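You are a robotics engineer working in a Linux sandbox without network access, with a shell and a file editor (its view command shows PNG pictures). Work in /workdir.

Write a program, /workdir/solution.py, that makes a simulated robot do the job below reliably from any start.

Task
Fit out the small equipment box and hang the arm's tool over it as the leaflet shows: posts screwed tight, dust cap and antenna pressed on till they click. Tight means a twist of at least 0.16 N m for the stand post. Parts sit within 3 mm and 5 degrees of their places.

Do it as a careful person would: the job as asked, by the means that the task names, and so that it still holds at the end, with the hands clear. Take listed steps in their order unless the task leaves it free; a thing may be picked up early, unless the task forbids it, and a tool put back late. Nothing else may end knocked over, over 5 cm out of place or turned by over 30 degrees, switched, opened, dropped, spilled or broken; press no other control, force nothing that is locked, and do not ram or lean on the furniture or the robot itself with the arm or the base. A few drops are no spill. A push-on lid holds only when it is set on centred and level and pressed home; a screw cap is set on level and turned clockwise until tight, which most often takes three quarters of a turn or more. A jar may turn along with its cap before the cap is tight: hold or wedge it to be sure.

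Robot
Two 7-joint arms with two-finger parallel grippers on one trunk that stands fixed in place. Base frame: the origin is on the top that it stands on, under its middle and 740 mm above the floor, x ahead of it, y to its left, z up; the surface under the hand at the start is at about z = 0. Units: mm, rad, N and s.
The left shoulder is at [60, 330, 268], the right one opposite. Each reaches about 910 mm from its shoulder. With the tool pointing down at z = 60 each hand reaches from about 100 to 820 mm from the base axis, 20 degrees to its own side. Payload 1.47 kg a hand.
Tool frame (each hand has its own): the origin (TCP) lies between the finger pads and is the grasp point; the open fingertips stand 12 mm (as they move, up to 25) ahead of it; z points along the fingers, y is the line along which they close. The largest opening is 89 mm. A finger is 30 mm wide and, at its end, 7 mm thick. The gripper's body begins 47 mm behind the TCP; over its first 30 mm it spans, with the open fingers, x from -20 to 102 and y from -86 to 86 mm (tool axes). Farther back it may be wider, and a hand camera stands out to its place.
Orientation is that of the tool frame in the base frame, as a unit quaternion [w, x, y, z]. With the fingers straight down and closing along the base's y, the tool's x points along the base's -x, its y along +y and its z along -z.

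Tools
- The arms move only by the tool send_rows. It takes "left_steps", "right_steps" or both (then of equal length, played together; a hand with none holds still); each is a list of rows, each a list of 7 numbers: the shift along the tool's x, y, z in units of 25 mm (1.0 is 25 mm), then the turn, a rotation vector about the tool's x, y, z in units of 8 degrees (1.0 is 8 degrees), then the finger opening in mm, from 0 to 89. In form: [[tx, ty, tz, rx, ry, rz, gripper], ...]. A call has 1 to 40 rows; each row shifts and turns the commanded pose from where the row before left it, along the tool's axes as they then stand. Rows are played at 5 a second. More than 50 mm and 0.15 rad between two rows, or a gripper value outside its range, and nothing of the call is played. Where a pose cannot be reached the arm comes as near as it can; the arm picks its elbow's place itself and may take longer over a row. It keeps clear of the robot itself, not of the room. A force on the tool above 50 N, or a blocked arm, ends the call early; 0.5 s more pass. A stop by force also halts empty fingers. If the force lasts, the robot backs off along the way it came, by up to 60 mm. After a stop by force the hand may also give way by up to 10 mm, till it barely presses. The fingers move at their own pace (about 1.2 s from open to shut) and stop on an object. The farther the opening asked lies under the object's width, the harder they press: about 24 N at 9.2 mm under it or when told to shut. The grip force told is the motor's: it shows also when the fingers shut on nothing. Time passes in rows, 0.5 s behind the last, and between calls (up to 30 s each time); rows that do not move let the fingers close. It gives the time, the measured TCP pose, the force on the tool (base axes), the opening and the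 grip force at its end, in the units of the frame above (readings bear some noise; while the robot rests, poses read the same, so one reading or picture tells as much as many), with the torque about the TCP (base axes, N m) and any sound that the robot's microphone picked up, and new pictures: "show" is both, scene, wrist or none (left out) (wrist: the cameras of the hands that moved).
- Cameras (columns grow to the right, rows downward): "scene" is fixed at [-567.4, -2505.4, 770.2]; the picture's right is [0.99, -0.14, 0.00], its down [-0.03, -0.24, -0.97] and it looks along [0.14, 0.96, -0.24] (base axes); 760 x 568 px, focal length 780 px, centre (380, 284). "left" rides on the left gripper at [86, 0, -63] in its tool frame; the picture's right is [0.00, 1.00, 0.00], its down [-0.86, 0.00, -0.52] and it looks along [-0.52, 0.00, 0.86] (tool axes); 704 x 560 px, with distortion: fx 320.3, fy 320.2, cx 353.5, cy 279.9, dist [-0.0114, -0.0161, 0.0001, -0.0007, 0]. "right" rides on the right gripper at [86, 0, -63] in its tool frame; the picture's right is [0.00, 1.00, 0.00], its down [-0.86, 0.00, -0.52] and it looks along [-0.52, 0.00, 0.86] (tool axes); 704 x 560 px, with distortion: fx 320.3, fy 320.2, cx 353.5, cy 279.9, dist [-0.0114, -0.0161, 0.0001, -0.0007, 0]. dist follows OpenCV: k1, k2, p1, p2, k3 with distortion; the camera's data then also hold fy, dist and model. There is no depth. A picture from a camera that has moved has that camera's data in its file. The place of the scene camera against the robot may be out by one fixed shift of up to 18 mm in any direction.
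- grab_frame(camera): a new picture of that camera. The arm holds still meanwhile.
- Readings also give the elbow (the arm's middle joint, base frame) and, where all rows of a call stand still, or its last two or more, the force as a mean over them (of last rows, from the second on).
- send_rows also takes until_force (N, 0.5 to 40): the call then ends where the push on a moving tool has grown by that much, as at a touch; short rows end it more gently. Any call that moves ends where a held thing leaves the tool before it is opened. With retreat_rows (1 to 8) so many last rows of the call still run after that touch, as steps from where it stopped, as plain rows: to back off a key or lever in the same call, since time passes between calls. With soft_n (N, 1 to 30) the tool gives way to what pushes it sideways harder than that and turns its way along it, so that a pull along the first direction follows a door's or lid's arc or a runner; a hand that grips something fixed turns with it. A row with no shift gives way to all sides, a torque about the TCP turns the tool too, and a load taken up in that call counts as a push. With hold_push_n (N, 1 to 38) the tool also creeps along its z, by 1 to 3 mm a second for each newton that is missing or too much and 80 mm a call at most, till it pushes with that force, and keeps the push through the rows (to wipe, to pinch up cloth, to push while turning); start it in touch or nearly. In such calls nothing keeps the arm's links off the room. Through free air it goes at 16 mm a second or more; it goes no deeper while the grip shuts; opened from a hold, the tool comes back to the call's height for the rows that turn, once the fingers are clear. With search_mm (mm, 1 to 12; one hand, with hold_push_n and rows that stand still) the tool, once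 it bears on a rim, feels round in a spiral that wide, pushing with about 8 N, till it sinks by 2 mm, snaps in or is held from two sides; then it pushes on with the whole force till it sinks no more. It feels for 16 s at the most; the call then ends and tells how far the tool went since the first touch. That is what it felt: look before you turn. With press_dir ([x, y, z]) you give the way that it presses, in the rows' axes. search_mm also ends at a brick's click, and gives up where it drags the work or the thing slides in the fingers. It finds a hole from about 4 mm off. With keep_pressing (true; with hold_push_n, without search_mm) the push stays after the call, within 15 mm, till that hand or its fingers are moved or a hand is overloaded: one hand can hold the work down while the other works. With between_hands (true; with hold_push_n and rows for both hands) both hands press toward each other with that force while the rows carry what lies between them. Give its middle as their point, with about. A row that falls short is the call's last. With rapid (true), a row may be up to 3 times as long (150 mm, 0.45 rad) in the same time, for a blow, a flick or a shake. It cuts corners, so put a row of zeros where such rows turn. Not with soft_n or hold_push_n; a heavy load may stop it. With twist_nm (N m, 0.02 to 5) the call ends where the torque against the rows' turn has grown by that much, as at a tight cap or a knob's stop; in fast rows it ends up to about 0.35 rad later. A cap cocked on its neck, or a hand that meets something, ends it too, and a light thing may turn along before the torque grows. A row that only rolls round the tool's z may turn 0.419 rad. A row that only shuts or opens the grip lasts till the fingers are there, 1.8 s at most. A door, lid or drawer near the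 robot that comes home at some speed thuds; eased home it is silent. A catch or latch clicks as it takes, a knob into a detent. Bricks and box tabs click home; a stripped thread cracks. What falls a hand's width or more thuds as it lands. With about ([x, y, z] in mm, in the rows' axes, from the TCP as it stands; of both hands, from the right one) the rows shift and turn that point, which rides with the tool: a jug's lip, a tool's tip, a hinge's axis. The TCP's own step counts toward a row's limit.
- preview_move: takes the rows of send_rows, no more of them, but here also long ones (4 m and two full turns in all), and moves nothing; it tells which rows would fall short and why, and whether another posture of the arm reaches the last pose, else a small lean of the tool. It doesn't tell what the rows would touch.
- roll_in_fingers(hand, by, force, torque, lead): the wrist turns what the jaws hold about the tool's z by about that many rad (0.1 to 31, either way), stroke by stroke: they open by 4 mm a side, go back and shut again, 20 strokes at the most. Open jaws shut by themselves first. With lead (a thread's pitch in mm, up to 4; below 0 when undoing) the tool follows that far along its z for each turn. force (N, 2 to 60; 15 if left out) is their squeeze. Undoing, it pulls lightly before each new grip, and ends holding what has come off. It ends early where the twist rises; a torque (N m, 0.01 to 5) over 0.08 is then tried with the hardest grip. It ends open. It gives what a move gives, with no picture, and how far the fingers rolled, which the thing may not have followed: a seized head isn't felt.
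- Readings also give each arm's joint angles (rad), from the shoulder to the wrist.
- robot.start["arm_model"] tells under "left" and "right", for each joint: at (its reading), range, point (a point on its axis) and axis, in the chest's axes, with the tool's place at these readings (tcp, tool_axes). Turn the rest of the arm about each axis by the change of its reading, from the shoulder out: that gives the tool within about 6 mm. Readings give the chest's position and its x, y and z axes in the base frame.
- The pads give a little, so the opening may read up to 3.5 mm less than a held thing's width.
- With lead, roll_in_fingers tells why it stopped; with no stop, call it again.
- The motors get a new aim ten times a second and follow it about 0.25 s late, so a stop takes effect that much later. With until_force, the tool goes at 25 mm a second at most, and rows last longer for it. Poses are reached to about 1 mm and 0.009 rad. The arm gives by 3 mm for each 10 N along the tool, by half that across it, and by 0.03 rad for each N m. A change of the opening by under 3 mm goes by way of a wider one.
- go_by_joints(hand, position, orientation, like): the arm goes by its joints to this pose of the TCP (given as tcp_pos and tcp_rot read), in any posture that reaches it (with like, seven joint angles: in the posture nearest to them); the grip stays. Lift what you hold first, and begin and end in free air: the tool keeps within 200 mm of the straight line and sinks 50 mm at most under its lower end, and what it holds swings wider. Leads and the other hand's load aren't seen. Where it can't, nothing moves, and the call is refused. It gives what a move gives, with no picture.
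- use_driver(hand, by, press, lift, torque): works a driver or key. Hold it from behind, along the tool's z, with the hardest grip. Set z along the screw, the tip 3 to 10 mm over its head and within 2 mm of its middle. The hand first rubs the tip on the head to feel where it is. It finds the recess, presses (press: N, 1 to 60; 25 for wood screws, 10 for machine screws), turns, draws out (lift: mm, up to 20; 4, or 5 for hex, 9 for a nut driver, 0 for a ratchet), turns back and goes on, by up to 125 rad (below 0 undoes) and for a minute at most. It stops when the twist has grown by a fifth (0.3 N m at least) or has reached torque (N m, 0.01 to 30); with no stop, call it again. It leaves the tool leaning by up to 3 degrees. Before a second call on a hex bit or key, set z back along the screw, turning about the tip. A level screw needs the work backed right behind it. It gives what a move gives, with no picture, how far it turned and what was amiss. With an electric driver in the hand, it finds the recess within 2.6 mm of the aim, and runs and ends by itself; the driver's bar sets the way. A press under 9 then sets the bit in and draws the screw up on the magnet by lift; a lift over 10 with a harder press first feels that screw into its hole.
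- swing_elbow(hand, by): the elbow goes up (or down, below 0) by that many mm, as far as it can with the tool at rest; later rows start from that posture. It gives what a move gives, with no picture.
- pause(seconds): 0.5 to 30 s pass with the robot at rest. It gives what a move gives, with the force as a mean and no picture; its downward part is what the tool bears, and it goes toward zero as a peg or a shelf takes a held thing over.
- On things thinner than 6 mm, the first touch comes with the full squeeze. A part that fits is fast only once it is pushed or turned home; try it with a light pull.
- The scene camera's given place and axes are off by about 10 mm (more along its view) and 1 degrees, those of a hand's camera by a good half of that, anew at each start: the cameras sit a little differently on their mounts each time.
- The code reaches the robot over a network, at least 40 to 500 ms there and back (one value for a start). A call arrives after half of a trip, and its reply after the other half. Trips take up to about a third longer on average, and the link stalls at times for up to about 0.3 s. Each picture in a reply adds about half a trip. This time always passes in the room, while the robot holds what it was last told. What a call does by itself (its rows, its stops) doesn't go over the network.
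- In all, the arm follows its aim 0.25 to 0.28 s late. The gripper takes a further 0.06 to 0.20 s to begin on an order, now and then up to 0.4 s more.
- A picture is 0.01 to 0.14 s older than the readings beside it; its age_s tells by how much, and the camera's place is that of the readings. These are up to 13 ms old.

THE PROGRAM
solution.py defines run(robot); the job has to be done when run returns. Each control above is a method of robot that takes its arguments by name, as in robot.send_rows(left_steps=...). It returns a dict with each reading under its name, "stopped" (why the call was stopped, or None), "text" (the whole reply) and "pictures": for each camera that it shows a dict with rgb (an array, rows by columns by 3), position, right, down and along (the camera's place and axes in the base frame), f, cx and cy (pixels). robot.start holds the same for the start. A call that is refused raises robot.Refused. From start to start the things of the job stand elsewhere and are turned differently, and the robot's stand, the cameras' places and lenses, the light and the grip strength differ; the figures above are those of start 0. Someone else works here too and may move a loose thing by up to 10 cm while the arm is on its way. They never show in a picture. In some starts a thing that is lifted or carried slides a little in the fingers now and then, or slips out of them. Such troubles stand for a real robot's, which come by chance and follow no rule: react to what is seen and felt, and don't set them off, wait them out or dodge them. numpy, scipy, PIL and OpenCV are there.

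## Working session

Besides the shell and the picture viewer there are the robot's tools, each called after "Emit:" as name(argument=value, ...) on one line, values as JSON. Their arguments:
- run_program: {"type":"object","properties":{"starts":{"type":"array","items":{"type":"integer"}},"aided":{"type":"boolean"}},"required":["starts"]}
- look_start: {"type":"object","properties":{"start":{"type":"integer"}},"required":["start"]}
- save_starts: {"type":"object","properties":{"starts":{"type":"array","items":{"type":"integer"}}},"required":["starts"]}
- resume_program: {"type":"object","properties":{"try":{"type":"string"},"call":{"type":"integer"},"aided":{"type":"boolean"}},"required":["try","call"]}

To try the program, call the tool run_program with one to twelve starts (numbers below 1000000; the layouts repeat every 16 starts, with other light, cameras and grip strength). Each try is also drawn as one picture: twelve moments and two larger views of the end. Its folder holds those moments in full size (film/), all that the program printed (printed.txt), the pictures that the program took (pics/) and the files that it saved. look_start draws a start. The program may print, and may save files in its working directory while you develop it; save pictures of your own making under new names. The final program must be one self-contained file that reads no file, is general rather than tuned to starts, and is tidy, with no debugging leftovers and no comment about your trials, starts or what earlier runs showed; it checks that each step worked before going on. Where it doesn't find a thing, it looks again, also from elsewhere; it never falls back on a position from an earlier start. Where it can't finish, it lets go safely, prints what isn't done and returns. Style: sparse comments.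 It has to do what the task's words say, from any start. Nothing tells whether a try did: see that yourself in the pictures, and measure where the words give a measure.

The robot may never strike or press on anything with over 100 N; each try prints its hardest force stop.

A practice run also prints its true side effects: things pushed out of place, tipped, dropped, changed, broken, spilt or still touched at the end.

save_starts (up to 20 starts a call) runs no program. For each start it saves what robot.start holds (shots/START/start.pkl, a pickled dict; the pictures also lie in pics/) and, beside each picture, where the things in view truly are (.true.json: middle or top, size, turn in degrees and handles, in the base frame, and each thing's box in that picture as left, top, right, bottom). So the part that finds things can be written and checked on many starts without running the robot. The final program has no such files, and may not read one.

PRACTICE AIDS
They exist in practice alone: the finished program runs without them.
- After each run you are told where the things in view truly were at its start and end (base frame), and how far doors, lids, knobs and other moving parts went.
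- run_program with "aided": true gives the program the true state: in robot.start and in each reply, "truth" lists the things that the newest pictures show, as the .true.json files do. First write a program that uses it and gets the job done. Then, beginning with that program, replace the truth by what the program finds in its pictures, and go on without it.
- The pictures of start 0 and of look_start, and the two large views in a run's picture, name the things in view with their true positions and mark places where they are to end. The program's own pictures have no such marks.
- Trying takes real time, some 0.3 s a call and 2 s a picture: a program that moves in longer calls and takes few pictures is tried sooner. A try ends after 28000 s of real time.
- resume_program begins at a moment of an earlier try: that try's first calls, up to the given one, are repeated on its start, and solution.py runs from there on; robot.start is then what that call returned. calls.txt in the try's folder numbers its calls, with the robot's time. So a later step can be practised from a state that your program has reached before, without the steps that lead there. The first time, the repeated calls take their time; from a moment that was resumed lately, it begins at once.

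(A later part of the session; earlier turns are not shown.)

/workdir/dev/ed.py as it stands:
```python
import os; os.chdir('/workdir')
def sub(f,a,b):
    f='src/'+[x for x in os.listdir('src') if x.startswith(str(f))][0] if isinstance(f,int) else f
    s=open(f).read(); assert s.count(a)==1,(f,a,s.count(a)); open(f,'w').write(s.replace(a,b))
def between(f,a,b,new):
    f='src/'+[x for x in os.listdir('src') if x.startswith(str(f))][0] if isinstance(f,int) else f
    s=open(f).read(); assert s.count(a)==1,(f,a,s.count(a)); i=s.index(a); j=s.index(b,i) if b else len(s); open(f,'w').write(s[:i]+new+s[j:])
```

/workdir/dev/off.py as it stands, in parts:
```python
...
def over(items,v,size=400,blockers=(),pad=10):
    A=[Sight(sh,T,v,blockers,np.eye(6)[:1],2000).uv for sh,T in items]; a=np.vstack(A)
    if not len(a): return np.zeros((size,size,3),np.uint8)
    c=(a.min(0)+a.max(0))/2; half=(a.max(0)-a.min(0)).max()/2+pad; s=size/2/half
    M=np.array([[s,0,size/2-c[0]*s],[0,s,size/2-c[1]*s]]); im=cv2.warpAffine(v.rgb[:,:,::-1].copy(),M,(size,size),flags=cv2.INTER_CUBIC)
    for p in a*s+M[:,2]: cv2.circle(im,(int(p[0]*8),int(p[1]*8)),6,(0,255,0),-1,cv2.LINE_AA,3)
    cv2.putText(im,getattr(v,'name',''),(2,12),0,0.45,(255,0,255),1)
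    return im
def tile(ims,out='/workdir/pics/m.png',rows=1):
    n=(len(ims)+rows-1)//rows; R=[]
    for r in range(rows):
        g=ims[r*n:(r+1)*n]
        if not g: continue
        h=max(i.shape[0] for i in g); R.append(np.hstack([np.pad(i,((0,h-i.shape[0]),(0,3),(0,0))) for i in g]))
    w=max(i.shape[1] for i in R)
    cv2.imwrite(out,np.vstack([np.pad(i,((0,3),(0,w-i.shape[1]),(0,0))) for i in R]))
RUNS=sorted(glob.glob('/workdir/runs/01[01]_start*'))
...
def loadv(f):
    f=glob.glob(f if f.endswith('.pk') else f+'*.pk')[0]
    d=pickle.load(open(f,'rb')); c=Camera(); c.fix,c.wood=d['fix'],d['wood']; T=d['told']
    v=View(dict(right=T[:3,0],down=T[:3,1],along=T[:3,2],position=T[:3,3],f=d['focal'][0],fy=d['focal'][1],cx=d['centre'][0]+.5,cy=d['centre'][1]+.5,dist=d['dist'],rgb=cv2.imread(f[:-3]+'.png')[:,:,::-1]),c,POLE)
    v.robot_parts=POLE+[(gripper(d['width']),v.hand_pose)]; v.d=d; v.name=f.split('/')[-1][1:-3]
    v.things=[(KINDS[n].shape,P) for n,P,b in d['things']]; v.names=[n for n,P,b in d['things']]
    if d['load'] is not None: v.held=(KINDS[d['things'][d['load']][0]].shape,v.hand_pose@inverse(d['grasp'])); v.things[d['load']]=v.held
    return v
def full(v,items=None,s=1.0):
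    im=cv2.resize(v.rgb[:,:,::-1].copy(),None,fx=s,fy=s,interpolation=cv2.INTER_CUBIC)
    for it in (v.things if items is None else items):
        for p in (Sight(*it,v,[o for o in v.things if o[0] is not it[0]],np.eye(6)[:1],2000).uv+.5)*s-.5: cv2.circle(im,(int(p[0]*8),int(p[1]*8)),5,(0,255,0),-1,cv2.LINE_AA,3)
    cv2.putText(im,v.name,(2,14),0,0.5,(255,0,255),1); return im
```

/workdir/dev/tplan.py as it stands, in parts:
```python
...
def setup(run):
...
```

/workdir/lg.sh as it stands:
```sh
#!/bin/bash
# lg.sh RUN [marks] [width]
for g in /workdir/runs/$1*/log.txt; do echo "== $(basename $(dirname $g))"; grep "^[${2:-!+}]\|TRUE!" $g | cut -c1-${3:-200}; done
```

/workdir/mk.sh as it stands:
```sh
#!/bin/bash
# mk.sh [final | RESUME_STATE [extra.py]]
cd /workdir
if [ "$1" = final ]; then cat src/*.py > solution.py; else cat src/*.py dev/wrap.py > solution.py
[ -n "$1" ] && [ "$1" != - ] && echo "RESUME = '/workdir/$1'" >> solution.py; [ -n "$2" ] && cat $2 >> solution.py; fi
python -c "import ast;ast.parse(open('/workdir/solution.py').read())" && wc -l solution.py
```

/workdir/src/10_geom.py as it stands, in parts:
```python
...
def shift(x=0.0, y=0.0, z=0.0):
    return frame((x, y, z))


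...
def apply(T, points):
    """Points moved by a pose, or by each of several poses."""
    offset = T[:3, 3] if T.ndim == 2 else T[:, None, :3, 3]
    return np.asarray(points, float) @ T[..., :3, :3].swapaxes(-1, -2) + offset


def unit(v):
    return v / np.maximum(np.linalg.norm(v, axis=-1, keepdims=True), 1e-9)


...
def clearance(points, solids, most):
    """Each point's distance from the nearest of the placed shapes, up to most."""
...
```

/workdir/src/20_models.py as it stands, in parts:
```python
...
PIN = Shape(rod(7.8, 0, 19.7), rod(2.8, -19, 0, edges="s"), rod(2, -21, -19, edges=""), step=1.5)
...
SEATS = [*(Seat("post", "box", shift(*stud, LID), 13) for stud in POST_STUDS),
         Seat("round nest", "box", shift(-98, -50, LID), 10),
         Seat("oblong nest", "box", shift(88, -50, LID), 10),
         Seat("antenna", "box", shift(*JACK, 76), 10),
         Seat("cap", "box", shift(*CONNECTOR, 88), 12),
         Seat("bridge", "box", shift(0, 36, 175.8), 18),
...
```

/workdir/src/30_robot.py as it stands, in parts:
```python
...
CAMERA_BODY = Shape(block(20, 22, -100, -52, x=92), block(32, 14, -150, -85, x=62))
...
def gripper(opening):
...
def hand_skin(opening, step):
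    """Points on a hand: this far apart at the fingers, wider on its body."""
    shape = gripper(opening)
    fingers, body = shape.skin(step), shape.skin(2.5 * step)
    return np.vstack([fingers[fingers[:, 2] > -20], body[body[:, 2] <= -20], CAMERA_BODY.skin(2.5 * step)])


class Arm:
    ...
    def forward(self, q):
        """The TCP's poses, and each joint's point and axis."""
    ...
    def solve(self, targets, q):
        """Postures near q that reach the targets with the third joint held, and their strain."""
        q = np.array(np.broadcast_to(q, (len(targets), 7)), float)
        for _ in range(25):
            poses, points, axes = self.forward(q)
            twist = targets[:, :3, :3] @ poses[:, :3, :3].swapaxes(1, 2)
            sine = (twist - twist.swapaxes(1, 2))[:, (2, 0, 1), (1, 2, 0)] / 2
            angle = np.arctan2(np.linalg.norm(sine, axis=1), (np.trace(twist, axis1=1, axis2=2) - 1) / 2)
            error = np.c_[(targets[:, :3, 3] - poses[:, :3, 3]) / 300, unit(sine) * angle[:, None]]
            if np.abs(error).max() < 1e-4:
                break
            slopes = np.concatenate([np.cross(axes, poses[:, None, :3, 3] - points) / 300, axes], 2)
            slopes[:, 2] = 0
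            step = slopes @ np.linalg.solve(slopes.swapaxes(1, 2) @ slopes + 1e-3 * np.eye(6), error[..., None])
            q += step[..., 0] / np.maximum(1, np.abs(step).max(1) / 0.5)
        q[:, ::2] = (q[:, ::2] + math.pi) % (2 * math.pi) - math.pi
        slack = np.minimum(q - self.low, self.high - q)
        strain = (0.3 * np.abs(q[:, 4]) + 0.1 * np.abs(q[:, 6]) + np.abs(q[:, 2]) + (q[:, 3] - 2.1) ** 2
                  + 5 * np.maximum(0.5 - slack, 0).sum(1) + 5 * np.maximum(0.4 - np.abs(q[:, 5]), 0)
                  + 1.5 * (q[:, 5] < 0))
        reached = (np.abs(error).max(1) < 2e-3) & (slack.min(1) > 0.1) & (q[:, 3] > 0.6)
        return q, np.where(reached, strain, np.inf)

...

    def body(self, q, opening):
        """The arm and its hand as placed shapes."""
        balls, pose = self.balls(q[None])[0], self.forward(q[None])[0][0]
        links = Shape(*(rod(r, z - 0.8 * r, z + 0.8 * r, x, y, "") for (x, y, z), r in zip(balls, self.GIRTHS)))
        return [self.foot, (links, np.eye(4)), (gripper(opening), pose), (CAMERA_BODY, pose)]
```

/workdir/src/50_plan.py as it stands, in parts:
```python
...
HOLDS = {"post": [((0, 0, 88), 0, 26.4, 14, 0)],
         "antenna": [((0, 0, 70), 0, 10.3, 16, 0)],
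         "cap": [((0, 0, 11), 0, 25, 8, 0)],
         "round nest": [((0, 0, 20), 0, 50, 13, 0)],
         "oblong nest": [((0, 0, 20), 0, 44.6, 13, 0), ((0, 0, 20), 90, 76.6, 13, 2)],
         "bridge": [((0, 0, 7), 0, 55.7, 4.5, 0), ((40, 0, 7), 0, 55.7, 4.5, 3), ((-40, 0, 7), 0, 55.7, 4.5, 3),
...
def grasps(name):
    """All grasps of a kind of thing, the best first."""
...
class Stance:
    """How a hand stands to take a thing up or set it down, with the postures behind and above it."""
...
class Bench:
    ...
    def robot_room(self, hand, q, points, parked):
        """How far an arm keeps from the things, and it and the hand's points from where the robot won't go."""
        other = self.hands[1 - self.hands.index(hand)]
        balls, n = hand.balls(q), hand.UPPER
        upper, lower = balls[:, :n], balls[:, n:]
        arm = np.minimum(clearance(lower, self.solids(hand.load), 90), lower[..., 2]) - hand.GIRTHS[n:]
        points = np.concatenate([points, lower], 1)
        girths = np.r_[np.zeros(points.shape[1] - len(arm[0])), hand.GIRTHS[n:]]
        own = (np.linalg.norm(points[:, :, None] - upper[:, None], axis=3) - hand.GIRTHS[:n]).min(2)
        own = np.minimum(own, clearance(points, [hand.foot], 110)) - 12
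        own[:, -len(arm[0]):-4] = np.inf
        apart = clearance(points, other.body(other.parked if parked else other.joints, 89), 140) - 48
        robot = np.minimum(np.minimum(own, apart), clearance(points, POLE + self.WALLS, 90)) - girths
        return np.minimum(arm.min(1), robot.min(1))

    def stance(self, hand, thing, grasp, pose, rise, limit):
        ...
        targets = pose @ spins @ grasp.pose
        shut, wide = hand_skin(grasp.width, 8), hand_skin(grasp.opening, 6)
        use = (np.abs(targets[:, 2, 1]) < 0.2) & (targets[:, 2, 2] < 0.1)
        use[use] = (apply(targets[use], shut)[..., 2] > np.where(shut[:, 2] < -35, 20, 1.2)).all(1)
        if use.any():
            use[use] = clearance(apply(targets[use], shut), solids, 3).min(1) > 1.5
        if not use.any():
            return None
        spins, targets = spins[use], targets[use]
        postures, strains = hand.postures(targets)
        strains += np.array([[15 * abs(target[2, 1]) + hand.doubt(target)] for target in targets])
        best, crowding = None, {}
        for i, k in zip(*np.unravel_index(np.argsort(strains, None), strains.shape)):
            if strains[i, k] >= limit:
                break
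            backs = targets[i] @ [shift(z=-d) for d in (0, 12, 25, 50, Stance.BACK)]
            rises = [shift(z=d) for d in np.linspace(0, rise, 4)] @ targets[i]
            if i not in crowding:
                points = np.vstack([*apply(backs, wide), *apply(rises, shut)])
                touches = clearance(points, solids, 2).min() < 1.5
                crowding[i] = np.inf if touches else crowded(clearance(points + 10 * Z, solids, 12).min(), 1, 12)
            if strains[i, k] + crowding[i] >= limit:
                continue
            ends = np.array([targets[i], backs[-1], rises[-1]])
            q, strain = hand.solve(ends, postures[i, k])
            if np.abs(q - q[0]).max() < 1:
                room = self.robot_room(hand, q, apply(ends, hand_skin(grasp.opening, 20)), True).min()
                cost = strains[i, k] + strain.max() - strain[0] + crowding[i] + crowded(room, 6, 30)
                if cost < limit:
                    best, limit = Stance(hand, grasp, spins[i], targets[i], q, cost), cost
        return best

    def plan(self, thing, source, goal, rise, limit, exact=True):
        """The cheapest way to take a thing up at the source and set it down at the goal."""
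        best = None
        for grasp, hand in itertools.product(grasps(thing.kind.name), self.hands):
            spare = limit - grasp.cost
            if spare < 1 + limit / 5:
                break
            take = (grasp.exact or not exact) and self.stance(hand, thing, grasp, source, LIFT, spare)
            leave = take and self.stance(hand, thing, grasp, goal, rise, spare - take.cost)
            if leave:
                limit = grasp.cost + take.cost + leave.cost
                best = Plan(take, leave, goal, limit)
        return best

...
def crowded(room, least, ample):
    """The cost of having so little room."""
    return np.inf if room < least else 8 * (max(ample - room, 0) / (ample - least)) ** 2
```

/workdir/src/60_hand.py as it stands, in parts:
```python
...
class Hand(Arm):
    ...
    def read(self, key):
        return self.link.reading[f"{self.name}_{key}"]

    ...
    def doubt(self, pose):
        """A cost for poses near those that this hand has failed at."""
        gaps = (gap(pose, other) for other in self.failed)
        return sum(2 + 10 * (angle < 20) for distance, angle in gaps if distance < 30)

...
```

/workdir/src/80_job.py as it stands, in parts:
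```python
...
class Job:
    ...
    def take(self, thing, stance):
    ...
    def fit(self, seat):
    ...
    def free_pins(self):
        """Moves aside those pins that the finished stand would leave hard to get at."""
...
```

```bash
cd /workdir && pkill -f tplan.py; export OMP_NUM_THREADS=1 OPENBLAS_NUM_THREADS=1; cat > /tmp/t6.py <<'E'
import sys,signal,cProfile,pstats; I=int(sys.argv[1]); LIM=int(sys.argv[2]); sys.argv=['x']
__name__='m'
exec(open('/workdir/dev/tplan.py').read())
J=setup(RUNS[I]); t0=time.time()
oc=J.carry
def c(th,p,seat=None):
    print(f'{time.time()-t0:.0f}s carry',th.name,th.middle,f'{p.take.grasp.cost:.1f} {p.take.cost:.1f} {p.leave.cost:.1f}',seat and 'seat',flush=True); oc(th,p,seat)
J.carry=c
def h(*a): raise KeyboardInterrupt
signal.signal(signal.SIGALRM,h); signal.alarm(LIM)
pr=cProfile.Profile(); pr.enable()
try:
    J.free_pins(); print('free',time.time()-t0,flush=True)
    for seat in SEATS: J.fit(seat)
except KeyboardInterrupt: pass
pr.disable(); pstats.Stats(pr).sort_stats('cumtime').print_stats(16)
E
(python /tmp/t6.py 7 150 > /tmp/a7.txt &) ; python /tmp/t6.py 14 150 | cut -c1-140; sleep 2; cut -c1-140 /tmp/a7.txt; python - <<'E'
exec(open('/workdir/dev/off.py').read())
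for n in HOLDS: print(n,len(grasps(n)))
E
```

```text
free 40.126877307891846
41s carry post [ 424.  -210.    87.5] 0.0 0.9 0.1 seat
44s carry post [ 412.  -289.    87.5] 0.0 0.3 0.1 seat
82s carry round nest [ 99. 213.  27.] 4.1 3.7 0.3 seat
95s carry oblong nest [153. -48.  27.] 7.1 1.7 0.5 seat
96s carry antenna [ 368.  -243.    76.5] 0.0 0.8 0.4 seat
101s carry cap [237. 389.  10.] 2.5 2.8 0.7 seat
102s carry bridge [359. 242.   6.] 0.0 5.6 0.1 seat
104s carry tool [177.  89.  65.] 0.0 0.1 0.3 seat
         36050040 function calls (35965400 primitive calls) in 150.000 seconds

   Ordered by: cumulative time
   List reduced from 255 to 16 due to restriction <16>

   ncalls  tottime  percall  cumtime  percall filename:lineno(function)
       86    0.094    0.001  189.429    2.203 /workdir/src/50_plan.py:175(plan)
    13916    2.390    0.000  147.778    0.011 /workdir/src/50_plan.py:139(stance)
        9    0.000    0.000  107.075   11.897 /workdir/src/80_job.py:166(next_move)
        5    0.001    0.000   84.738   16.948 /workdir/src/50_plan.py:204(relay)
    11419   13.334    0.001   65.440    0.006 /workdir/src/30_robot.py:67(solve)
        8    0.000    0.000   63.731    7.966 /workdir/src/80_job.py:204(fit)
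    45242   13.010    0.000   57.067    0.001 /workdir/src/10_geom.py:199(clearance)
        1    0.000    0.000   40.127   40.127 /workdir/src/80_job.py:214(free_pins)
     8869    1.700    0.000   39.239    0.004 /workdir/src/50_plan.py:124(robot_room)
     2459    0.251    0.000   35.371    0.014 /workdir/src/30_robot.py:90(postures)
   120200   24.889    0.000   34.782    0.000 /workdir/src/30_robot.py:55(forward)
   927059   17.131    0.000   17.131    0.000 {method 'reduce' of 'numpy.ufunc' objects}
   521105   11.985    0.000   12.681    0.000 /workdir/src/10_geom.py:45(apply)
   116776   10.849    0.000   12.395    0.000 /workdir/src/10_geom.py:148(distance)
     8869    0.295    0.000    8.327    0.001 /workdir/src/30_robot.py:115(body)


free 3.6694581508636475
5s carry post [ 446.  -212.    87.5] 0.0 1.2 0.1 seat
5s carry post [ 437.  -291.    87.5] 0.0 0.2 0.1 seat
6s carry round nest [202. 131.  27.] 0.0 0.1 0.0 seat
18s carry oblong nest [ 204. -211.   27.] 3.5 4.0 0.6 seat
20s carry antenna [ 392.  -246.    76.5] 0.0 0.4 0.1 seat
145s carry cap [102. 229.  10.] 4.5 7.1 0.8 seat
146s carry bridge [391. 253.   6.] 0.0 1.5 0.1 seat
         35947739 function calls (35868186 primitive calls) in 150.000 seconds

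   Ordered by: cumulative time
   List reduced from 255 to 16 due to restriction <16>

   ncalls  tottime  percall  cumtime  percall filename:lineno(function)
       19    0.028    0.001  147.177    7.746 /workdir/src/50_plan.py:175(plan)
        8    0.000    0.000  146.331   18.291 /workdir/src/80_job.py:204(fit)
     2650    2.032    0.001  145.376    0.055 /workdir/src/50_plan.py:139(stance)
        8    0.000    0.000  143.514   17.939 /workdir/src/80_job.py:166(next_move)
        1    0.000    0.000   96.220   96.220 /workdir/src/50_plan.py:204(relay)
    14076    2.585    0.000   62.262    0.004 /workdir/src/50_plan.py:124(robot_room)
    63941   12.953    0.000   62.175    0.001 /workdir/src/10_geom.py:199(clearance)
    14892   11.145    0.001   53.272    0.004 /workdir/src/30_robot.py:67(solve)
   118591   23.362    0.000   33.039    0.000 /workdir/src/30_robot.py:55(forward)
  1010877   17.189    0.000   17.189    0.000 {method 'reduce' of 'numpy.ufunc' objects}
   143955   14.150    0.000   16.132    0.000 /workdir/src/10_geom.py:148(distance)
      843    0.090    0.000   13.840    0.016 /workdir/src/30_robot.py:90(postures)
    14076    0.455    0.000   13.106    0.001 /workdir/src/30_robot.py:115(body)
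   623449   11.130    0.000   11.974    0.000 /workdir/src/10_geom.py:45(apply)
    28152    1.384    0.000   11.376    0.000 /workdir/src/30_robot.py:103(balls)


post 340
antenna 334
cap 255
round nest 340
oblong nest 616
bridge 138
tool 716
pin 494
```

```bash
cd /workdir && export OMP_NUM_THREADS=1 OPENBLAS_NUM_THREADS=1; python - <<'E'
exec(open('dev/ed.py').read())
between(50,"        spins, targets = spins[use], targets[use]\n","    def plan(",'''        spins, targets = spins[use], targets[use]
        postures, strains = hand.postures(targets)
        strains += np.array([[15 * abs(target[2, 1]) + hand.doubt(target)] for target in targets])
        which, coarse = np.nonzero(strains < limit)[0], hand_skin(grasp.opening, 20)
        if not len(which):
            return None
        postures, strains = postures[strains < limit], strains[strains < limit]
        floors = strains + crowded(self.robot_room(hand, postures, apply(targets[which], coarse), True), 6, 30)
        best, crowding = None, {}
        for k in np.argsort(floors):
            i = which[k]
            if floors[k] >= limit:
                break
            backs = targets[i] @ [shift(z=-d) for d in (0, 12, 25, 50, Stance.BACK)]
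            rises = [shift(z=d) for d in np.linspace(0, rise, 4)] @ targets[i]
            if i not in crowding:
                points = np.vstack([*apply(backs, wide), *apply(rises, shut)])
                touches = clearance(points, solids, 2).min() < 1.5
                crowding[i] = np.inf if touches else crowded(clearance(points + 10 * Z, solids, 12).min(), 1, 12)
            if floors[k] + crowding[i] >= limit:
                continue
            ends = np.array([targets[i], backs[-1], rises[-1]])
            q, strain = hand.solve(ends, postures[k])
            if np.abs(q - q[0]).max() < 1:
                room = self.robot_room(hand, q, apply(ends, coarse), True).min()
                cost = strains[k] + strain.max() - strain[0] + crowding[i] + crowded(room, 6, 30)
                if cost < limit:
                    best, limit = Stance(hand, grasp, spins[i], targets[i], q, cost), cost
        return best

''')
sub(50,"    return np.inf if room < least else 8 * (max(ample - room, 0) / (ample - least)) ** 2","    return np.where(room < least, np.inf, 8 * (np.maximum(ample - room, 0) / (ample - least)) ** 2)")
sub(50,"other.body(other.parked if parked else other.joints, 89), 140)","other.body(tuple(other.parked if parked else other.joints)), 140)")
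sub(30,'''    def body(self, q, opening):
        """The arm and its hand as placed shapes."""
        balls, pose = self.balls(q[None])[0], self.forward(q[None])[0][0]
''','''    @lru_cache(8)
    def body(self, joints):
        """The arm and its open hand as placed shapes."""
        q = np.array([joints])
        balls, pose = self.balls(q)[0], self.forward(q)[0][0]
''')
sub(30,"(gripper(opening), pose), (CAMERA_BODY, pose)]","(gripper(89), pose), (CAMERA_BODY, pose)]")
sub(30,'''        for _ in range(25):
            poses, points, axes = self.forward(q)
            twist = targets[:, :3, :3] @ poses[:, :3, :3].swapaxes(1, 2)
''','''        misses = np.ones(len(q))
        for _ in range(25):
            busy = misses > 1e-4
            if not busy.any():
                break
            poses, points, axes = self.forward(q[busy])
            twist = targets[busy, :3, :3] @ poses[:, :3, :3].swapaxes(1, 2)
''')
sub(30,'''(targets[:, :3, 3] - poses[:, :3, 3]) / 300, unit(sine) * angle[:, None]]
            if np.abs(error).max() < 1e-4:
                break
''','''(targets[busy, :3, 3] - poses[:, :3, 3]) / 300, unit(sine) * angle[:, None]]
            misses[busy] = np.abs(error).max(1)
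''')
sub(30,"            q += step[..., 0]","            q[busy] += step[..., 0]")
sub(30,"(np.abs(error).max(1) < 2e-3)","(misses < 2e-3)")
E
grep -n "\.body(" src/* dev/*.py; (python /tmp/t6.py 7 150 > /tmp/a7.txt &) ; python /tmp/t6.py 14 150 | cut -c1-140; sleep 2; cut -c1-140 /tmp/a7.txt
```

```text
src/50_plan.py:135:        apart = clearance(points, other.body(tuple(other.parked if parked else other.joints)), 140) - 48
free 30.70450782775879
32s carry post [ 424.  -210.    87.5] 0.0 0.9 0.1 seat
34s carry post [ 412.  -289.    87.5] 0.0 0.3 0.1 seat
40s carry round nest [ 99. 213.  27.] 4.1 3.7 0.3 seat
50s carry oblong nest [153. -48.  27.] 7.1 1.7 0.5 seat
52s carry antenna [ 368.  -243.    76.5] 0.0 0.8 0.4 seat
54s carry cap [237. 389.  10.] 2.5 2.8 0.7 seat
55s carry bridge [359. 242.   6.] 0.0 5.6 0.1 seat
56s carry tool [177.  89.  65.] 0.0 0.1 0.3 seat
106s carry pin [ 242.07 -150.65    8.  ] 11.0 2.9 0.7 None
108s carry pin [200.   -20.65   8.  ] 4.0 1.9 1.0 seat
112s carry pin [ 443.92 -343.65    8.  ] 4.0 0.5 0.6 None
112s carry pin [ 400.   -419.35    8.  ] 4.0 0.4 1.0 seat
         28382462 function calls (28244735 primitive calls) in 112.840 seconds

   Ordered by: cumulative time
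   List reduced from 257 to 16 due to restriction <16>

   ncalls  tottime  percall  cumtime  percall filename:lineno(function)
      110    0.110    0.001  109.118    0.992 /workdir/src/50_plan.py:181(plan)
    18977    2.033    0.000  107.544    0.006 /workdir/src/50_plan.py:139(stance)
       10    0.000    0.000   82.135    8.214 /workdir/src/80_job.py:204(fit)
        7    0.001    0.000   80.246   11.464 /workdir/src/50_plan.py:210(relay)
       12    0.000    0.000   78.456    6.538 /workdir/src/80_job.py:166(next_move)
     6812   10.848    0.002   49.595    0.007 /workdir/src/30_robot.py:67(solve)
    32695   11.981    0.000   45.288    0.001 /workdir/src/10_geom.py:199(clearance)
     3193    0.286    0.000   38.886    0.012 /workdir/src/30_robot.py:93(postures)
        1    0.000    0.000   30.704   30.704 /workdir/src/80_job.py:214(free_pins)
    83769   16.400    0.000   22.650    0.000 /workdir/src/30_robot.py:55(forward)
     5739    1.497    0.000   21.142    0.004 /workdir/src/50_plan.py:124(robot_room)
   740235   16.062    0.000   16.062    0.000 {method 'reduce' of 'numpy.ufunc' objects}
   411164    9.777    0.000   10.259    0.000 /workdir/src/10_geom.py:45(apply)
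    78195    7.217    0.000    8.300    0.000 /workdir/src/10_geom.py:148(distance)
    93638    0.214    0.000    6.264    0.000 {method 'all' of 'numpy.ndarray' objects}


free 2.0406837463378906
3s carry post [ 446.  -212.    87.5] 0.0 1.2 0.1 seat
3s carry post [ 437.  -291.    87.5] 0.0 0.2 0.1 seat
4s carry round nest [202. 131.  27.] 0.0 0.1 0.0 seat
9s carry oblong nest [ 204. -211.   27.] 3.5 4.0 0.6 seat
10s carry antenna [ 392.  -246.    76.5] 0.0 0.4 0.1 seat
28s carry cap [102. 229.  10.] 4.5 7.1 0.8 seat
29s carry bridge [391. 253.   6.] 0.0 1.5 0.1 seat
32s carry tool [204. 426.  65.] 2.5 1.9 0.4 seat
35s carry pin [161.16 -24.37   8.  ] 4.0 1.2 1.0 seat
36s carry pin [ 412.43 -369.48    8.  ] 4.0 0.9 1.0 seat
         7633070 function calls (7607044 primitive calls) in 36.057 seconds

   Ordered by: cumulative time
   List reduced from 257 to 16 due to restriction <16>

   ncalls  tottime  percall  cumtime  percall filename:lineno(function)
       10    0.000    0.000   34.016    3.402 /workdir/src/80_job.py:204(fit)
       22    0.028    0.001   33.288    1.513 /workdir/src/50_plan.py:181(plan)
     3183    0.448    0.000   31.617    0.010 /workdir/src/50_plan.py:139(stance)
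       10    0.000    0.000   31.254    3.125 /workdir/src/80_job.py:166(next_move)
     8391    3.187    0.000   14.631    0.002 /workdir/src/10_geom.py:199(clearance)
     1756    3.195    0.002   14.031    0.008 /workdir/src/30_robot.py:67(solve)
        1    0.000    0.000   13.671   13.671 /workdir/src/50_plan.py:210(relay)
      963    0.096    0.000   12.784    0.013 /workdir/src/30_robot.py:93(postures)
     1552    0.740    0.000   10.044    0.006 /workdir/src/50_plan.py:124(robot_room)
    22175    4.919    0.000    6.610    0.000 /workdir/src/30_robot.py:55(forward)
   201794    5.743    0.000    5.743    0.000 {method 'reduce' of 'numpy.ufunc' objects}
    24950    3.650    0.000    4.244    0.000 /workdir/src/10_geom.py:148(distance)
   105313    3.293    0.000    3.424    0.000 /workdir/src/10_geom.py:45(apply)
       10    0.000    0.000    2.763    0.276 /tmp/t6.py:6(c)
       10    0.001    0.000    2.758    0.276 <string>:19(carry)
       30    0.002    0.000    2.757    0.092 /workdir/src/50_plan.py:242(route)
```

```bash
cd /workdir && ./mk.sh && grep -n "floors" src/50_plan.py | head -2
```

```text
1888 solution.py
158:        floors = strains + crowded(self.robot_room(hand, postures, apply(targets[which], coarse), True), 6, 30)
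160:        for k in np.argsort(floors):
```

Emit:
run_program(starts=[1,2], aided=true)

```text
start 1: the program ran to its end; ended at 1033 s after 499 calls; force stops 0; side effects: ts pin0 on the floor; picture: runs/017_start1/film.png
truly, at the start (base frame, mm): small round nest middle [148.0, -176.0, 27.0], turned 56.0 degrees; small oblong nest middle [363.0, -519.0, 27.0], turned 55.0 degrees; red lock pin middle [195.0, -249.0, 8.0], turned 88.0 degrees; red lock pin middle [494.0, -355.0, 8.0], turned 18.0 degrees; tool bridge middle [345.0, 152.0, 6.0], turned -2.0 degrees; gripper tool middle [73.0, 141.0, 65.0], turned -110.0 degrees; yellow dust cap middle [203.0, 232.0, 10.0], turned -68.0 degrees; stub antenna middle [290.0, -369.0, 77.0], turned -101.0 degrees; stand post middle [347.0, -339.0, 88.0], turned -101.0 degrees; stand post middle [332.0, -418.0, 88.0], turned -101.0 degrees; peg block middle [290.0, -369.0, 19.0], turned -101.0 degrees; small equipment box middle [360.0, -90.0, 50.0], turned -90.0 degrees; tool stand leaflet middle [609.0, -52.0, 133.0], turned -97.0 degrees; transit cradle middle [340.0, 270.0, 53.0], turned -90.0 degrees
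truly, at the end (base frame, mm): small round nest middle [310.0, 8.0, 97.0], turned -126.0 degrees; small oblong nest middle [310.0, -177.0, 97.0], turned -90.0 degrees; red lock pin middle [396.0, -136.0, 195.0], turned -152.0 degrees; tool bridge middle [396.0, -90.0, 181.0], turned -90.0 degrees; gripper tool middle [396.0, -91.0, 158.0], turned -90.0 degrees; yellow dust cap middle [302.0, -82.0, 98.0], turned -90.0 degrees; stub antenna middle [430.0, -223.0, 127.0], turned -75.0 degrees; stand post middle [396.0, -175.0, 132.0], turned -45.0 degrees; stand post middle [396.0, -5.0, 132.0], turned -45.0 degrees; peg block middle [290.0, -369.0, 19.0], turned -101.0 degrees; transit cradle middle [340.0, 270.0, 53.0], turned -90.0 degrees
Stopped: the pin is nowhere to be seen.
Not fitted: pin.

start 2: the program ran to its end; ended at 684 s after 307 calls; force stops 0; side effects: none; picture: runs/017_start2/film.png
truly, at the start (base frame, mm): small round nest middle [506.0, 354.0, 27.0], turned -13.0 degrees; small oblong nest middle [209.0, 37.0, 27.0], turned -53.0 degrees; red lock pin middle [270.0, -239.0, 8.0], turned -159.0 degrees; red lock pin middle [385.0, -338.0, 8.0], turned -32.0 degrees; tool bridge middle [404.0, 268.0, 6.0], turned -4.0 degrees; gripper tool middle [95.0, 214.0, 65.0], turned -41.0 degrees; yellow dust cap middle [131.0, 100.0, 10.0], turned 44.0 degrees; stub antenna middle [431.0, -210.0, 77.0], turned -89.0 degrees; stand post middle [480.0, -169.0, 88.0], turned -89.0 degrees; stand post middle [481.0, -249.0, 88.0], turned -89.0 degrees; peg block middle [431.0, -210.0, 19.0], turned -89.0 degrees; small equipment box middle [360.0, 60.0, 50.0], turned -90.0 degrees; tool stand leaflet middle [638.0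, 44.0, 133.0], turned -90.0 degrees; transit cradle middle [340.0, 420.0, 53.0], turned -90.0 degrees
truly, at the end (base frame, mm): small round nest middle [310.0, 158.0, 97.0], turned -58.0 degrees; small oblong nest middle [310.0, -28.0, 97.0], turned -90.0 degrees; red lock pin middle [397.0, 106.0, 195.0], turned 0.0 degrees; red lock pin middle [397.0, 15.0, 195.0], turned -150.0 degrees; tool bridge middle [397.0, 61.0, 181.0], turned 90.0 degrees; gripper tool middle [397.0, 61.0, 158.0], turned 90.0 degrees; yellow dust cap middle [302.0, 68.0, 98.0], turned 73.0 degrees; stub antenna middle [430.0, -73.0, 127.0], turned -76.0 degrees; stand post middle [396.0, -25.0, 132.0], turned -90.0 degrees; stand post middle [396.0, 145.0, 132.0], turned -45.0 degrees; transit cradle middle [340.0, 420.0, 53.0], turned -90.0 degrees
The box is fitted out and the tool hangs over it.
```

```bash
cd /workdir && ./lg.sh 017
```

```text
== 017_start1
+ carry post (332.2 -417.1 26) y-101 l0 right tilt 0 w26 cost 0.0+1.3+0.0   #54 cpu 105
+ carry post (347.3 -338.8 26) y-101 l0 right tilt 0 w26 cost 0.0+1.9+0.2   #76 cpu 106
! 019r refit post 0.44 by (0 -0.1 0) true(-0.3 -0.1 0.5)
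+ carry round nest (148.2 -175.8 0) y0 l0 left tilt 15 w50 cost 1.5+0.8+0.2   #96 cpu 108
+ carry oblong nest (362.9 -518.8 0) y55 l0 right tilt 0 w77 cost 2.0+0.3+1.9   #122 cpu 111
! 028r inhand 0.55 (was 0.19) (0 0.1 5.6)/0.0 true(-1 -0.8 0.6) y-90 tilt1
+ carry antenna (290.6 -368.4 26) y-101 l0 right tilt 15 w10 cost 1.5+1.1+0.0   #147 cpu 113
+ carry cap (203 232.1 0) y0 l0 right tilt 15 w25 cost 2.0+0.7+0.6   #167 cpu 115
! TROUBLE Trouble the fingers did not close well on the cap
! locate cap [0.82] (271 261.4 0) y0 l0  true(0 -0.4 0) 0s
+ carry cap (271 261.4 0) y0 l0 right tilt 0 w25 cost 0.0+5.2+1.0   #194 cpu 118
! 041r inhand 0.60 (was -0.09) (0.1 -0.5 -3.8)/6.4 true(0.3 -0.7 -0.6) tilt1
+ carry bridge (345.1 153 0) y-2 l0 right tilt 0 w56 cost 3.0+1.6+0.2   #223 cpu 120
+ carry tool (73.3 141.2 0) y70 l0 left tilt 0 w43 cost 0.0+3.7+0.5   #246 cpu 123
+ carry pin (493.4 -355.3 8) y20 l90 right tilt 90 w16 cost 4.0+0.2+1.2   #270 cpu 126
! 053r inhand 0.57 (was 0.48) (-2.8 -0.1 2.5)/-0.0 TRUE!(2.2 -2.8 2.4)
- 054r inhand 0.61 (was 0.61) (0 0 0)/0.0 TRUE!(1.4 -3 2.9)
+ carry pin (195.5 -248.8 8) y88 l90 right tilt 90 w42 cost 12.2+6.6+0.6 VIA (320 -560 8) y90 l90 flip #293 cpu 144
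! #302 go_b r t689 (-113.6 -89.6 985.3) F(0.3 -0.6 -0.5) w51.6  q (2 -0.3 -0.1 1.5 -0.4 -0.9 -0.5) (-0.6 -1.3 0.2 1.7 -2.9 0.9 -1.7)
! #313 go_by_joints right REFUSED it found no way there; nothing moved (571.3 -466.2 496.9) (-0.2 -0.4 0 2.2 -1.6 0.4 -0.2)
! #314 go_by_joints right REFUSED it found no way there; nothing moved (374.7 -714.8 699.1) (-0.5 -0.4 -0.1 1.8 -1.4 0.8 -0.1)
! #315 go_by_joints right REFUSED it found no way there; nothing moved (459.6 -626.8 705) (-0.5 -0.5 -0.1 1.9 -1.9 0.4 -0.5)
! #316 go_by_joints right REFUSED it found no way there; nothing moved (444.4 -646.4 714) (-0.5 -0.5 -0.1 1.9 -1.8 0.4 -0.4)
! TROUBLE Blocked the right arm found no way
! #317 go_by_joints right REFUSED it found no way there; nothing moved (471.4 -631.9 307.4) (-0.6 -0.3 -0.1 2.4 -1 0.3 1.2)
! #318 go_by_joints right REFUSED it found no way there; nothing moved (375.2 -714.7 699.3) (-0.5 -0.4 -0.1 1.8 -1.4 0.8 0.7)
! #319 go_by_joints right REFUSED it found no way there; nothing moved (459.9 -626.8 705.2) (-0.5 -0.5 -0.1 1.9 -1.9 0.4 0)
! #320 go_by_joints right REFUSED it found no way there; nothing moved (444.7 -646.3 714.2) (-0.5 -0.5 -0.1 1.9 -1.8 0.4 0.1)
! TROUBLE Blocked the right arm found no way
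! #321 go_by_joints right REFUSED it found no way there; nothing moved (470.9 -631.6 307.3) (-0.6 -0.3 -0.1 2.5 -1 0.3 0.2)
! #322 go_by_joints right REFUSED it found no way there; nothing moved (374.8 -714.5 699.3) (-0.5 -0.4 -0.1 1.8 -1.4 0.8 -0.1)
! #323 go_by_joints right REFUSED it found no way there; nothing moved (459.6 -626.6 705.2) (-0.5 -0.5 -0.1 1.9 -1.9 0.4 -0.5)
! #324 go_by_joints right REFUSED it found no way there; nothing moved (444.4 -646.1 714.2) (-0.5 -0.5 -0.1 1.9 -1.8 0.4 -0.4)
! TROUBLE Blocked the right arm found no way
! #325 go_by_joints right REFUSED it found no way there; nothing moved (470.5 -632.3 307.4) (-0.6 -0.3 -0.1 2.5 -1 0.3 -0.8)
! #326 go_by_joints right REFUSED it found no way there; nothing moved (374.2 -714.9 699.4) (-0.5 -0.4 -0.1 1.8 -1.4 0.8 -0.9)
+ carry pin (325.5 -560.8 8) y-180 l90 right tilt 90 w16 cost 3.0+0.7+0.9 VIA (200 -20 8) y90 l90  #339 cpu 176
+ carry pin (200.1 -20.1 8) y89 l90 left tilt 90 w16 cost 4.0+0.4+1.0   #358 cpu 178
! 063l inhand 0.67 (was 0.39) (-4 0.3 3.2)/-0.0 TRUE!(0 2.1 -2.5)
! 063l confirm box False by (0 0 0) true(0.3 0.2 0) y-90
! locate box [0.37] (360 -89.6 0) y-90 l0  true(0 -0.4 0) y-90 3s
! TROUBLE Changed the box has been moved
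! TROUBLE Trouble the pin cannot be brought to its seat
! #393 send l t851 (340.7 524.1 27.3) F(-0.4 0.2 -0.5) w24.7  heard: thud
! #394 send l t853 (340.7 524.5 107.9) F(0.6 -0.6 0) w24.7  heard: thud
! 069l refit pin 0.02 by (0 0 0) TRUE!(56 -676.6 187)
! locate pin [0.2, 0.0, 0.11, 0.17] LOST   2s
! locate pin [0.22, 0.19, 0.08, 0.29] LOST   5s
! locate pin [0.23, 0.09, 0.11, 0.17] LOST   6s
! TROUBLE Hopeless the pin is nowhere to be seen
+ OPEN ['pin']
+ END sim 1033s real 1520s cpu 206s calls 499 pics 101
== 017_start2
! #2 send r t4 (664 -328.9 399.1) F(-0.5 -0.7 0.2) w88.8  right hand out of reach, approached as far as the arm can: row 5 (row 5: joint 7 at its end (1 is at the shoulder); short by 10.0 
+ carry post (481.1 -248.9 26) y-89 l0 right tilt 0 w26 cost 0.0+0.1+0.4   #54 cpu 74
+ carry post (480 -168.7 26) y-89 l0 left tilt 0 w26 cost 0.0+0.9+0.0   #76 cpu 75
! 019l refit post 0.41 by (0.8 -0.4 0) true(-0.8 0.2 0.5)
! 020l inhand 0.59 (was 0.47) (0 0.3 -1.6)/0.0 true(-0.1 0.8 -1.6)
+ carry round nest (506.1 354.3 0) y0 l0 left tilt 0 w50 cost 0.0+0.1+1.2   #99 cpu 76
+ carry oblong nest (209 37.4 0) y127 l0 right tilt 0 w77 cost 3.3+1.9+0.4   #121 cpu 78
+ carry antenna (430.7 -209.4 26) y-89 l0 left tilt 0 w10 cost 0.0+0.9+0.2   #143 cpu 80
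! 033l inhand 0.74 (was 0.56) (-0.3 0 2.3)/-1.4 TRUE!(-0.8 0.8 2.9)
+ carry cap (130.9 100.6 0) y0 l0 right tilt 0 w25 cost 0.0+0.3+0.7   #164 cpu 82
! 036r confirm box True by (-1.8 -0.4 0) true(1 0.4 0) y-90
+ carry bridge (404.1 268.4 0) y176 l0 left tilt 0 w74 cost 4.0+0.3+0.1   #190 cpu 83
+ carry tool (95.2 214.3 0) y139 l0 left tilt 15 w43 cost 2.5+2.8+0.3   #212 cpu 86
+ carry pin (384.5 -337.8 8) y-30 l90 right tilt 90 w16 cost 4.0+1.5+1.0   #235 cpu 89
! #247 go_by_joints right REFUSED it found no way there; nothing moved (406 -2 320.3) (0.2 0.2 0 2.1 1.4 1.8 -2.3)
! 048r inhand 0.54 (was 0.41) (-2.7 0.3 2.2)/0.0 TRUE!(0.7 -2.7 2.4)
- 049r inhand 0.53 (was 0.48) (-0.1 -0.3 0.1)/-0.0 TRUE!(1.3 -2.3 3.4)
+ carry pin (270.2 -237.9 8) y-158 l90 left tilt 90 w16 cost 4.0+0.2+1.0   #262 cpu 92
! 052l inhand 0.69 (was 0.36) (-2.8 0.3 2.8)/-0.0 TRUE!(-0.3 4 -2.4)
! 053l inhand 0.19 (was 0.19) (0 0 0)/0.0 TRUE!(-0.5 3.7 -2.8)
! 053l confirm box True by (0.4 -2.6 0)/(0 0 0.3) true(-0.3 1.2 0) y-90
! 054l seated pin False 0.70 (-0.1 -2.1 5) TRUE!(0.1 4.8 -4.6)
! 055r confirm box True by (0.1 1.8 0) true(-0.4 -0.6 0) y-90
+ OPEN []
+ END sim 684s real 1039s cpu 98s calls 307 pics 61
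```

View /workdir/runs/017_start2/film.png

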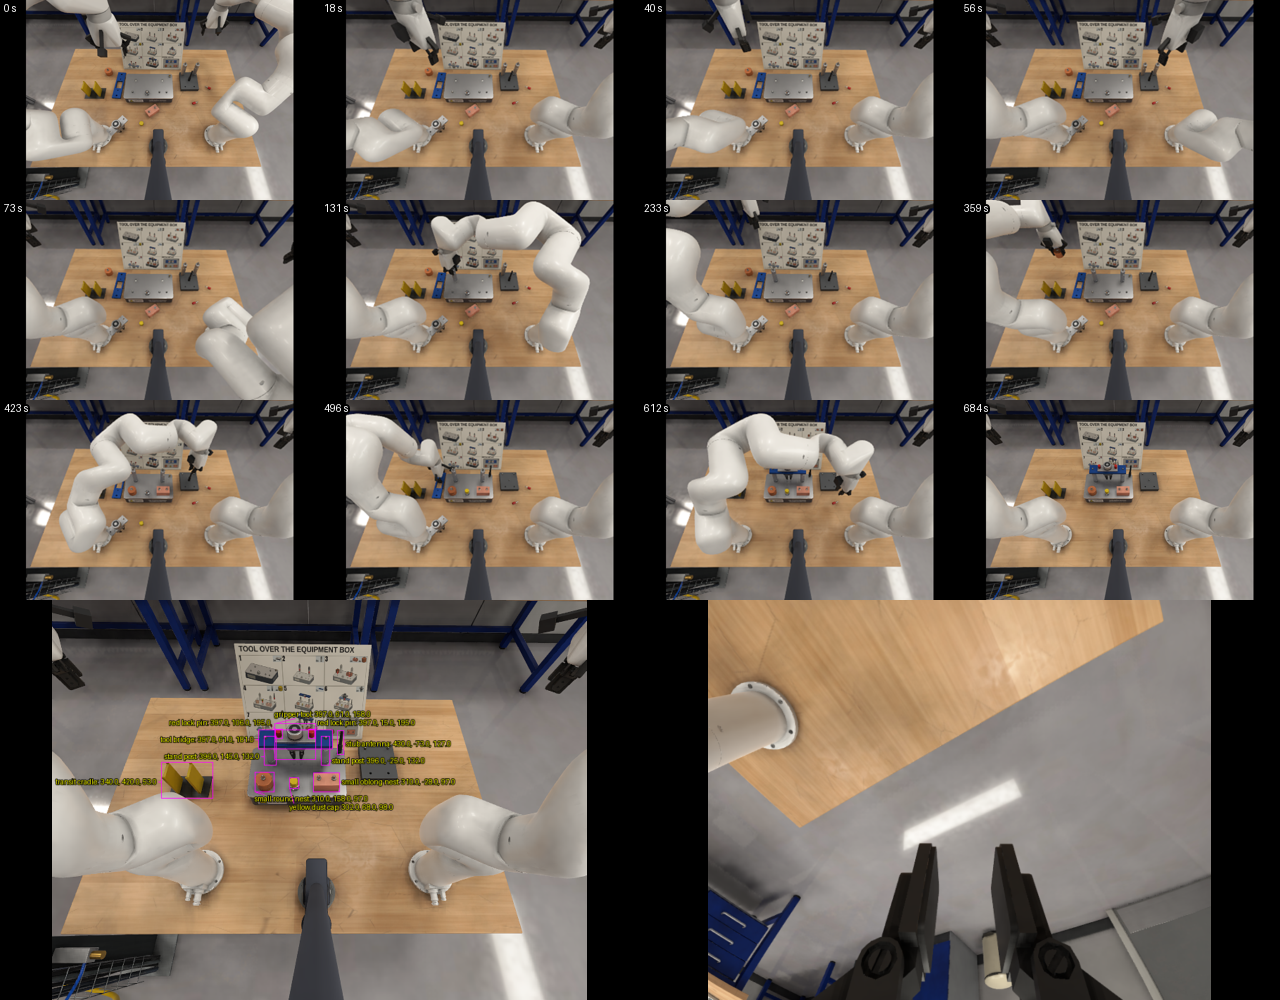

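```bash
cd /workdir && sed -n '/carry pin (195.5/,/carry pin (325.5/p' runs/017_start1/log.txt | cut -c1-170 | head -48; cat > /tmp/a.py <<'E'
exec(open('/workdir/dev/off.py').read())
ims=[]
for f in ('017_start1/v053r','017_start1/v063l','017_start2/v048r','017_start2/v052l','017_start2/v053l'):
    v=loadv('/workdir/runs/'+f); 
    ims.append(over([v.held],v,300,pad=25))
    print(f, [ (t['name'],t['centre'],t['tilt']) for t in v.d['truth'] or [] if 'pin' in t['name']], apply(v.held[1],PIN.middle))
v=loadv('/workdir/runs/017_start1/v063l'); w=loadv('/workdir/runs/017_start2/v053l')
tile(ims,'/tmp/a.png'); a=cv2.imread('/tmp/a.png'); tile([a,np.hstack([full(v),full(w)])],rows=2)
E
python /tmp/a.py
```

```text
+ carry pin (195.5 -248.8 8) y88 l90 right tilt 90 w42 cost 12.2+6.6+0.6 VIA (320 -560 8) y90 l90 flip #293 cpu 144
. #294 send r t671 (446.9 -222.4 213.2) F(0.1 0.2 0) w51.6 
. #295 go_b r t675 (447.7 -222.2 334.7) F(-0.1 -0.7 -0.3) w51.6 
. #296 go_b r t676 (447.4 -221.6 454.7) F(0 0.1 0.7) w51.6 
. #297 go_b r t677 (447.6 -222 493.8) F(-0.2 0.3 -0.4) w51.6 
. #298 go_b r t679 (460.2 -393.4 221.9) F(-0.1 -0.5 -0.5) w51.6 
. #299 go_b r t681 (585 -383 270.8) F(-0.8 0.3 -0.3) w51.6 
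. #300 go_b r t684 (570.6 -347.2 691.3) F(-0.2 1.2 0) w51.6 
. #301 go_b r t685 (265.8 -294.7 967.2) F(0.4 0.2 0.4) w51.6 
! #302 go_b r t689 (-113.6 -89.6 985.3) F(0.3 -0.6 -0.5) w51.6  q (2 -0.3 -0.1 1.5 -0.4 -0.9 -0.5) (-0.6 -1.3 0.2 1.7 -2.9 0.9 -1.7)
. #303 go_b r t692 (63.4 130.6 495.9) F(0.4 -0.8 -1) w51.6 
. #304 go_b r t694 (195.1 -261.9 106.9) F(-0.7 0.8 0.4) w51.6 
- 056r refit pin 0.56 by (-0.5 0.3 0)/(0 0 1.6) true(0.6 -0.5 0) tilt90
. #306 send r t696 (195.4 -257.4 72) F(0.8 0.3 0.4) w51.6 
. #307 send r t698 (194.6 -253.7 45.7) F(-0.6 -0.4 0.9) w51.6 
. #308 send r t700 (195.3 -250.4 28) F(-0.2 -0.2 -0.6) w51.6 
. #309 send r t701 (195.1 -250.4 27.9) F(0.2 -0.5 0.8) w41.6 
. #310 send r t704 (194.6 -251.2 87.2) F(-0.1 0.1 0.3) w41.6 
. #311 go_b r t706 (194.2 -251.7 127.3) F(-0.3 1.6 -0.3) w41.6 
. #312 go_b r t708 (467.9 -507.5 511.4) F(-0.4 0.4 -0.6) w41.6 
! #313 go_by_joints right REFUSED it found no way there; nothing moved (571.3 -466.2 496.9) (-0.2 -0.4 0 2.2 -1.6 0.4 -0.2)
! #314 go_by_joints right REFUSED it found no way there; nothing moved (374.7 -714.8 699.1) (-0.5 -0.4 -0.1 1.8 -1.4 0.8 -0.1)
! #315 go_by_joints right REFUSED it found no way there; nothing moved (459.6 -626.8 705) (-0.5 -0.5 -0.1 1.9 -1.9 0.4 -0.5)
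! #316 go_by_joints right REFUSED it found no way there; nothing moved (444.4 -646.4 714) (-0.5 -0.5 -0.1 1.9 -1.8 0.4 -0.4)
! TROUBLE Blocked the right arm found no way
! #317 go_by_joints right REFUSED it found no way there; nothing moved (471.4 -631.9 307.4) (-0.6 -0.3 -0.1 2.4 -1 0.3 1.2)
! #318 go_by_joints right REFUSED it found no way there; nothing moved (375.2 -714.7 699.3) (-0.5 -0.4 -0.1 1.8 -1.4 0.8 0.7)
! #319 go_by_joints right REFUSED it found no way there; nothing moved (459.9 -626.8 705.2) (-0.5 -0.5 -0.1 1.9 -1.9 0.4 0)
! #320 go_by_joints right REFUSED it found no way there; nothing moved (444.7 -646.3 714.2) (-0.5 -0.5 -0.1 1.9 -1.8 0.4 0.1)
! TROUBLE Blocked the right arm found no way
! #321 go_by_joints right REFUSED it found no way there; nothing moved (470.9 -631.6 307.3) (-0.6 -0.3 -0.1 2.5 -1 0.3 0.2)
! #322 go_by_joints right REFUSED it found no way there; nothing moved (374.8 -714.5 699.3) (-0.5 -0.4 -0.1 1.8 -1.4 0.8 -0.1)
! #323 go_by_joints right REFUSED it found no way there; nothing moved (459.6 -626.6 705.2) (-0.5 -0.5 -0.1 1.9 -1.9 0.4 -0.5)
! #324 go_by_joints right REFUSED it found no way there; nothing moved (444.4 -646.1 714.2) (-0.5 -0.5 -0.1 1.9 -1.8 0.4 -0.4)
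! TROUBLE Blocked the right arm found no way
! #325 go_by_joints right REFUSED it found no way there; nothing moved (470.5 -632.3 307.4) (-0.6 -0.3 -0.1 2.5 -1 0.3 -0.8)
! #326 go_by_joints right REFUSED it found no way there; nothing moved (374.2 -714.9 699.4) (-0.5 -0.4 -0.1 1.8 -1.4 0.8 -0.9)
. #327 go_b r t713 (459.1 -627.2 704.8) F(-0.5 0.1 -0.4) w41.6 
. #328 go_b r t715 (323.6 -731.3 632.7) F(-0.6 -1.7 -0.7) w41.6 
. #329 go_b r t717 (319.3 -559.6 487.6) F(0.7 -0.2 -0.5) w41.6 
. #330 go_b r t718 (318.7 -559.5 448.3) F(-0.1 -0.1 0.4) w41.6 
. #331 go_b r t720 (319.4 -560.3 328.2) F(0 0.3 0) w41.6 
. #332 go_b r t721 (319.3 -560 208) F(0.4 0.3 0.5) w41.6 
. #333 go_b r t722 (319.1 -560.5 88.1) F(0.8 0.3 -0.4) w41.6 
. #335 send r t725 (318.4 -559.8 47.5) F(-0.1 0 0.2) w41.6 
- #336 send r t727 (320.2 -560.8 27.6) F(0.9 -0.1 1.1) w41.6  TOUCH
. #337 send r t728 (320.1 -560.8 27.5) F(0.3 -0.5 -0.6) w50.9 
. #338 send r t730 (320.3 -559.9 108.5) F(-0.9 0.3 -0.1) w50.9 
017_start1/v053r [('red lock pin', [195.0, -249.0, 8.0], 90), ('red lock pin', [397.0, -135.0, 261.0], 0)] [ 396.18 -134.29  261.36]
017_start1/v063l [('red lock pin', [396.0, -45.0, 261.0], 0), ('red lock pin', [396.0, -136.0, 195.0], 0)] [395.69 -43.94 259.51]
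017_start2/v048r [('red lock pin', [270.0, -239.0, 8.0], 90), ('red lock pin', [397.0, 14.0, 261.0], 0)] [397.13  14.6  261.28]
017_start2/v052l [('red lock pin', [397.0, 106.0, 261.0], 0), ('red lock pin', [397.0, 14.0, 195.0], 0)] [397.08 104.77 260.63]
017_start2/v053l [('red lock pin', [396.0, 108.0, 226.0], 0), ('red lock pin', [397.0, 14.0, 195.0], 0)] [396.51 104.29 228.8 ]
```

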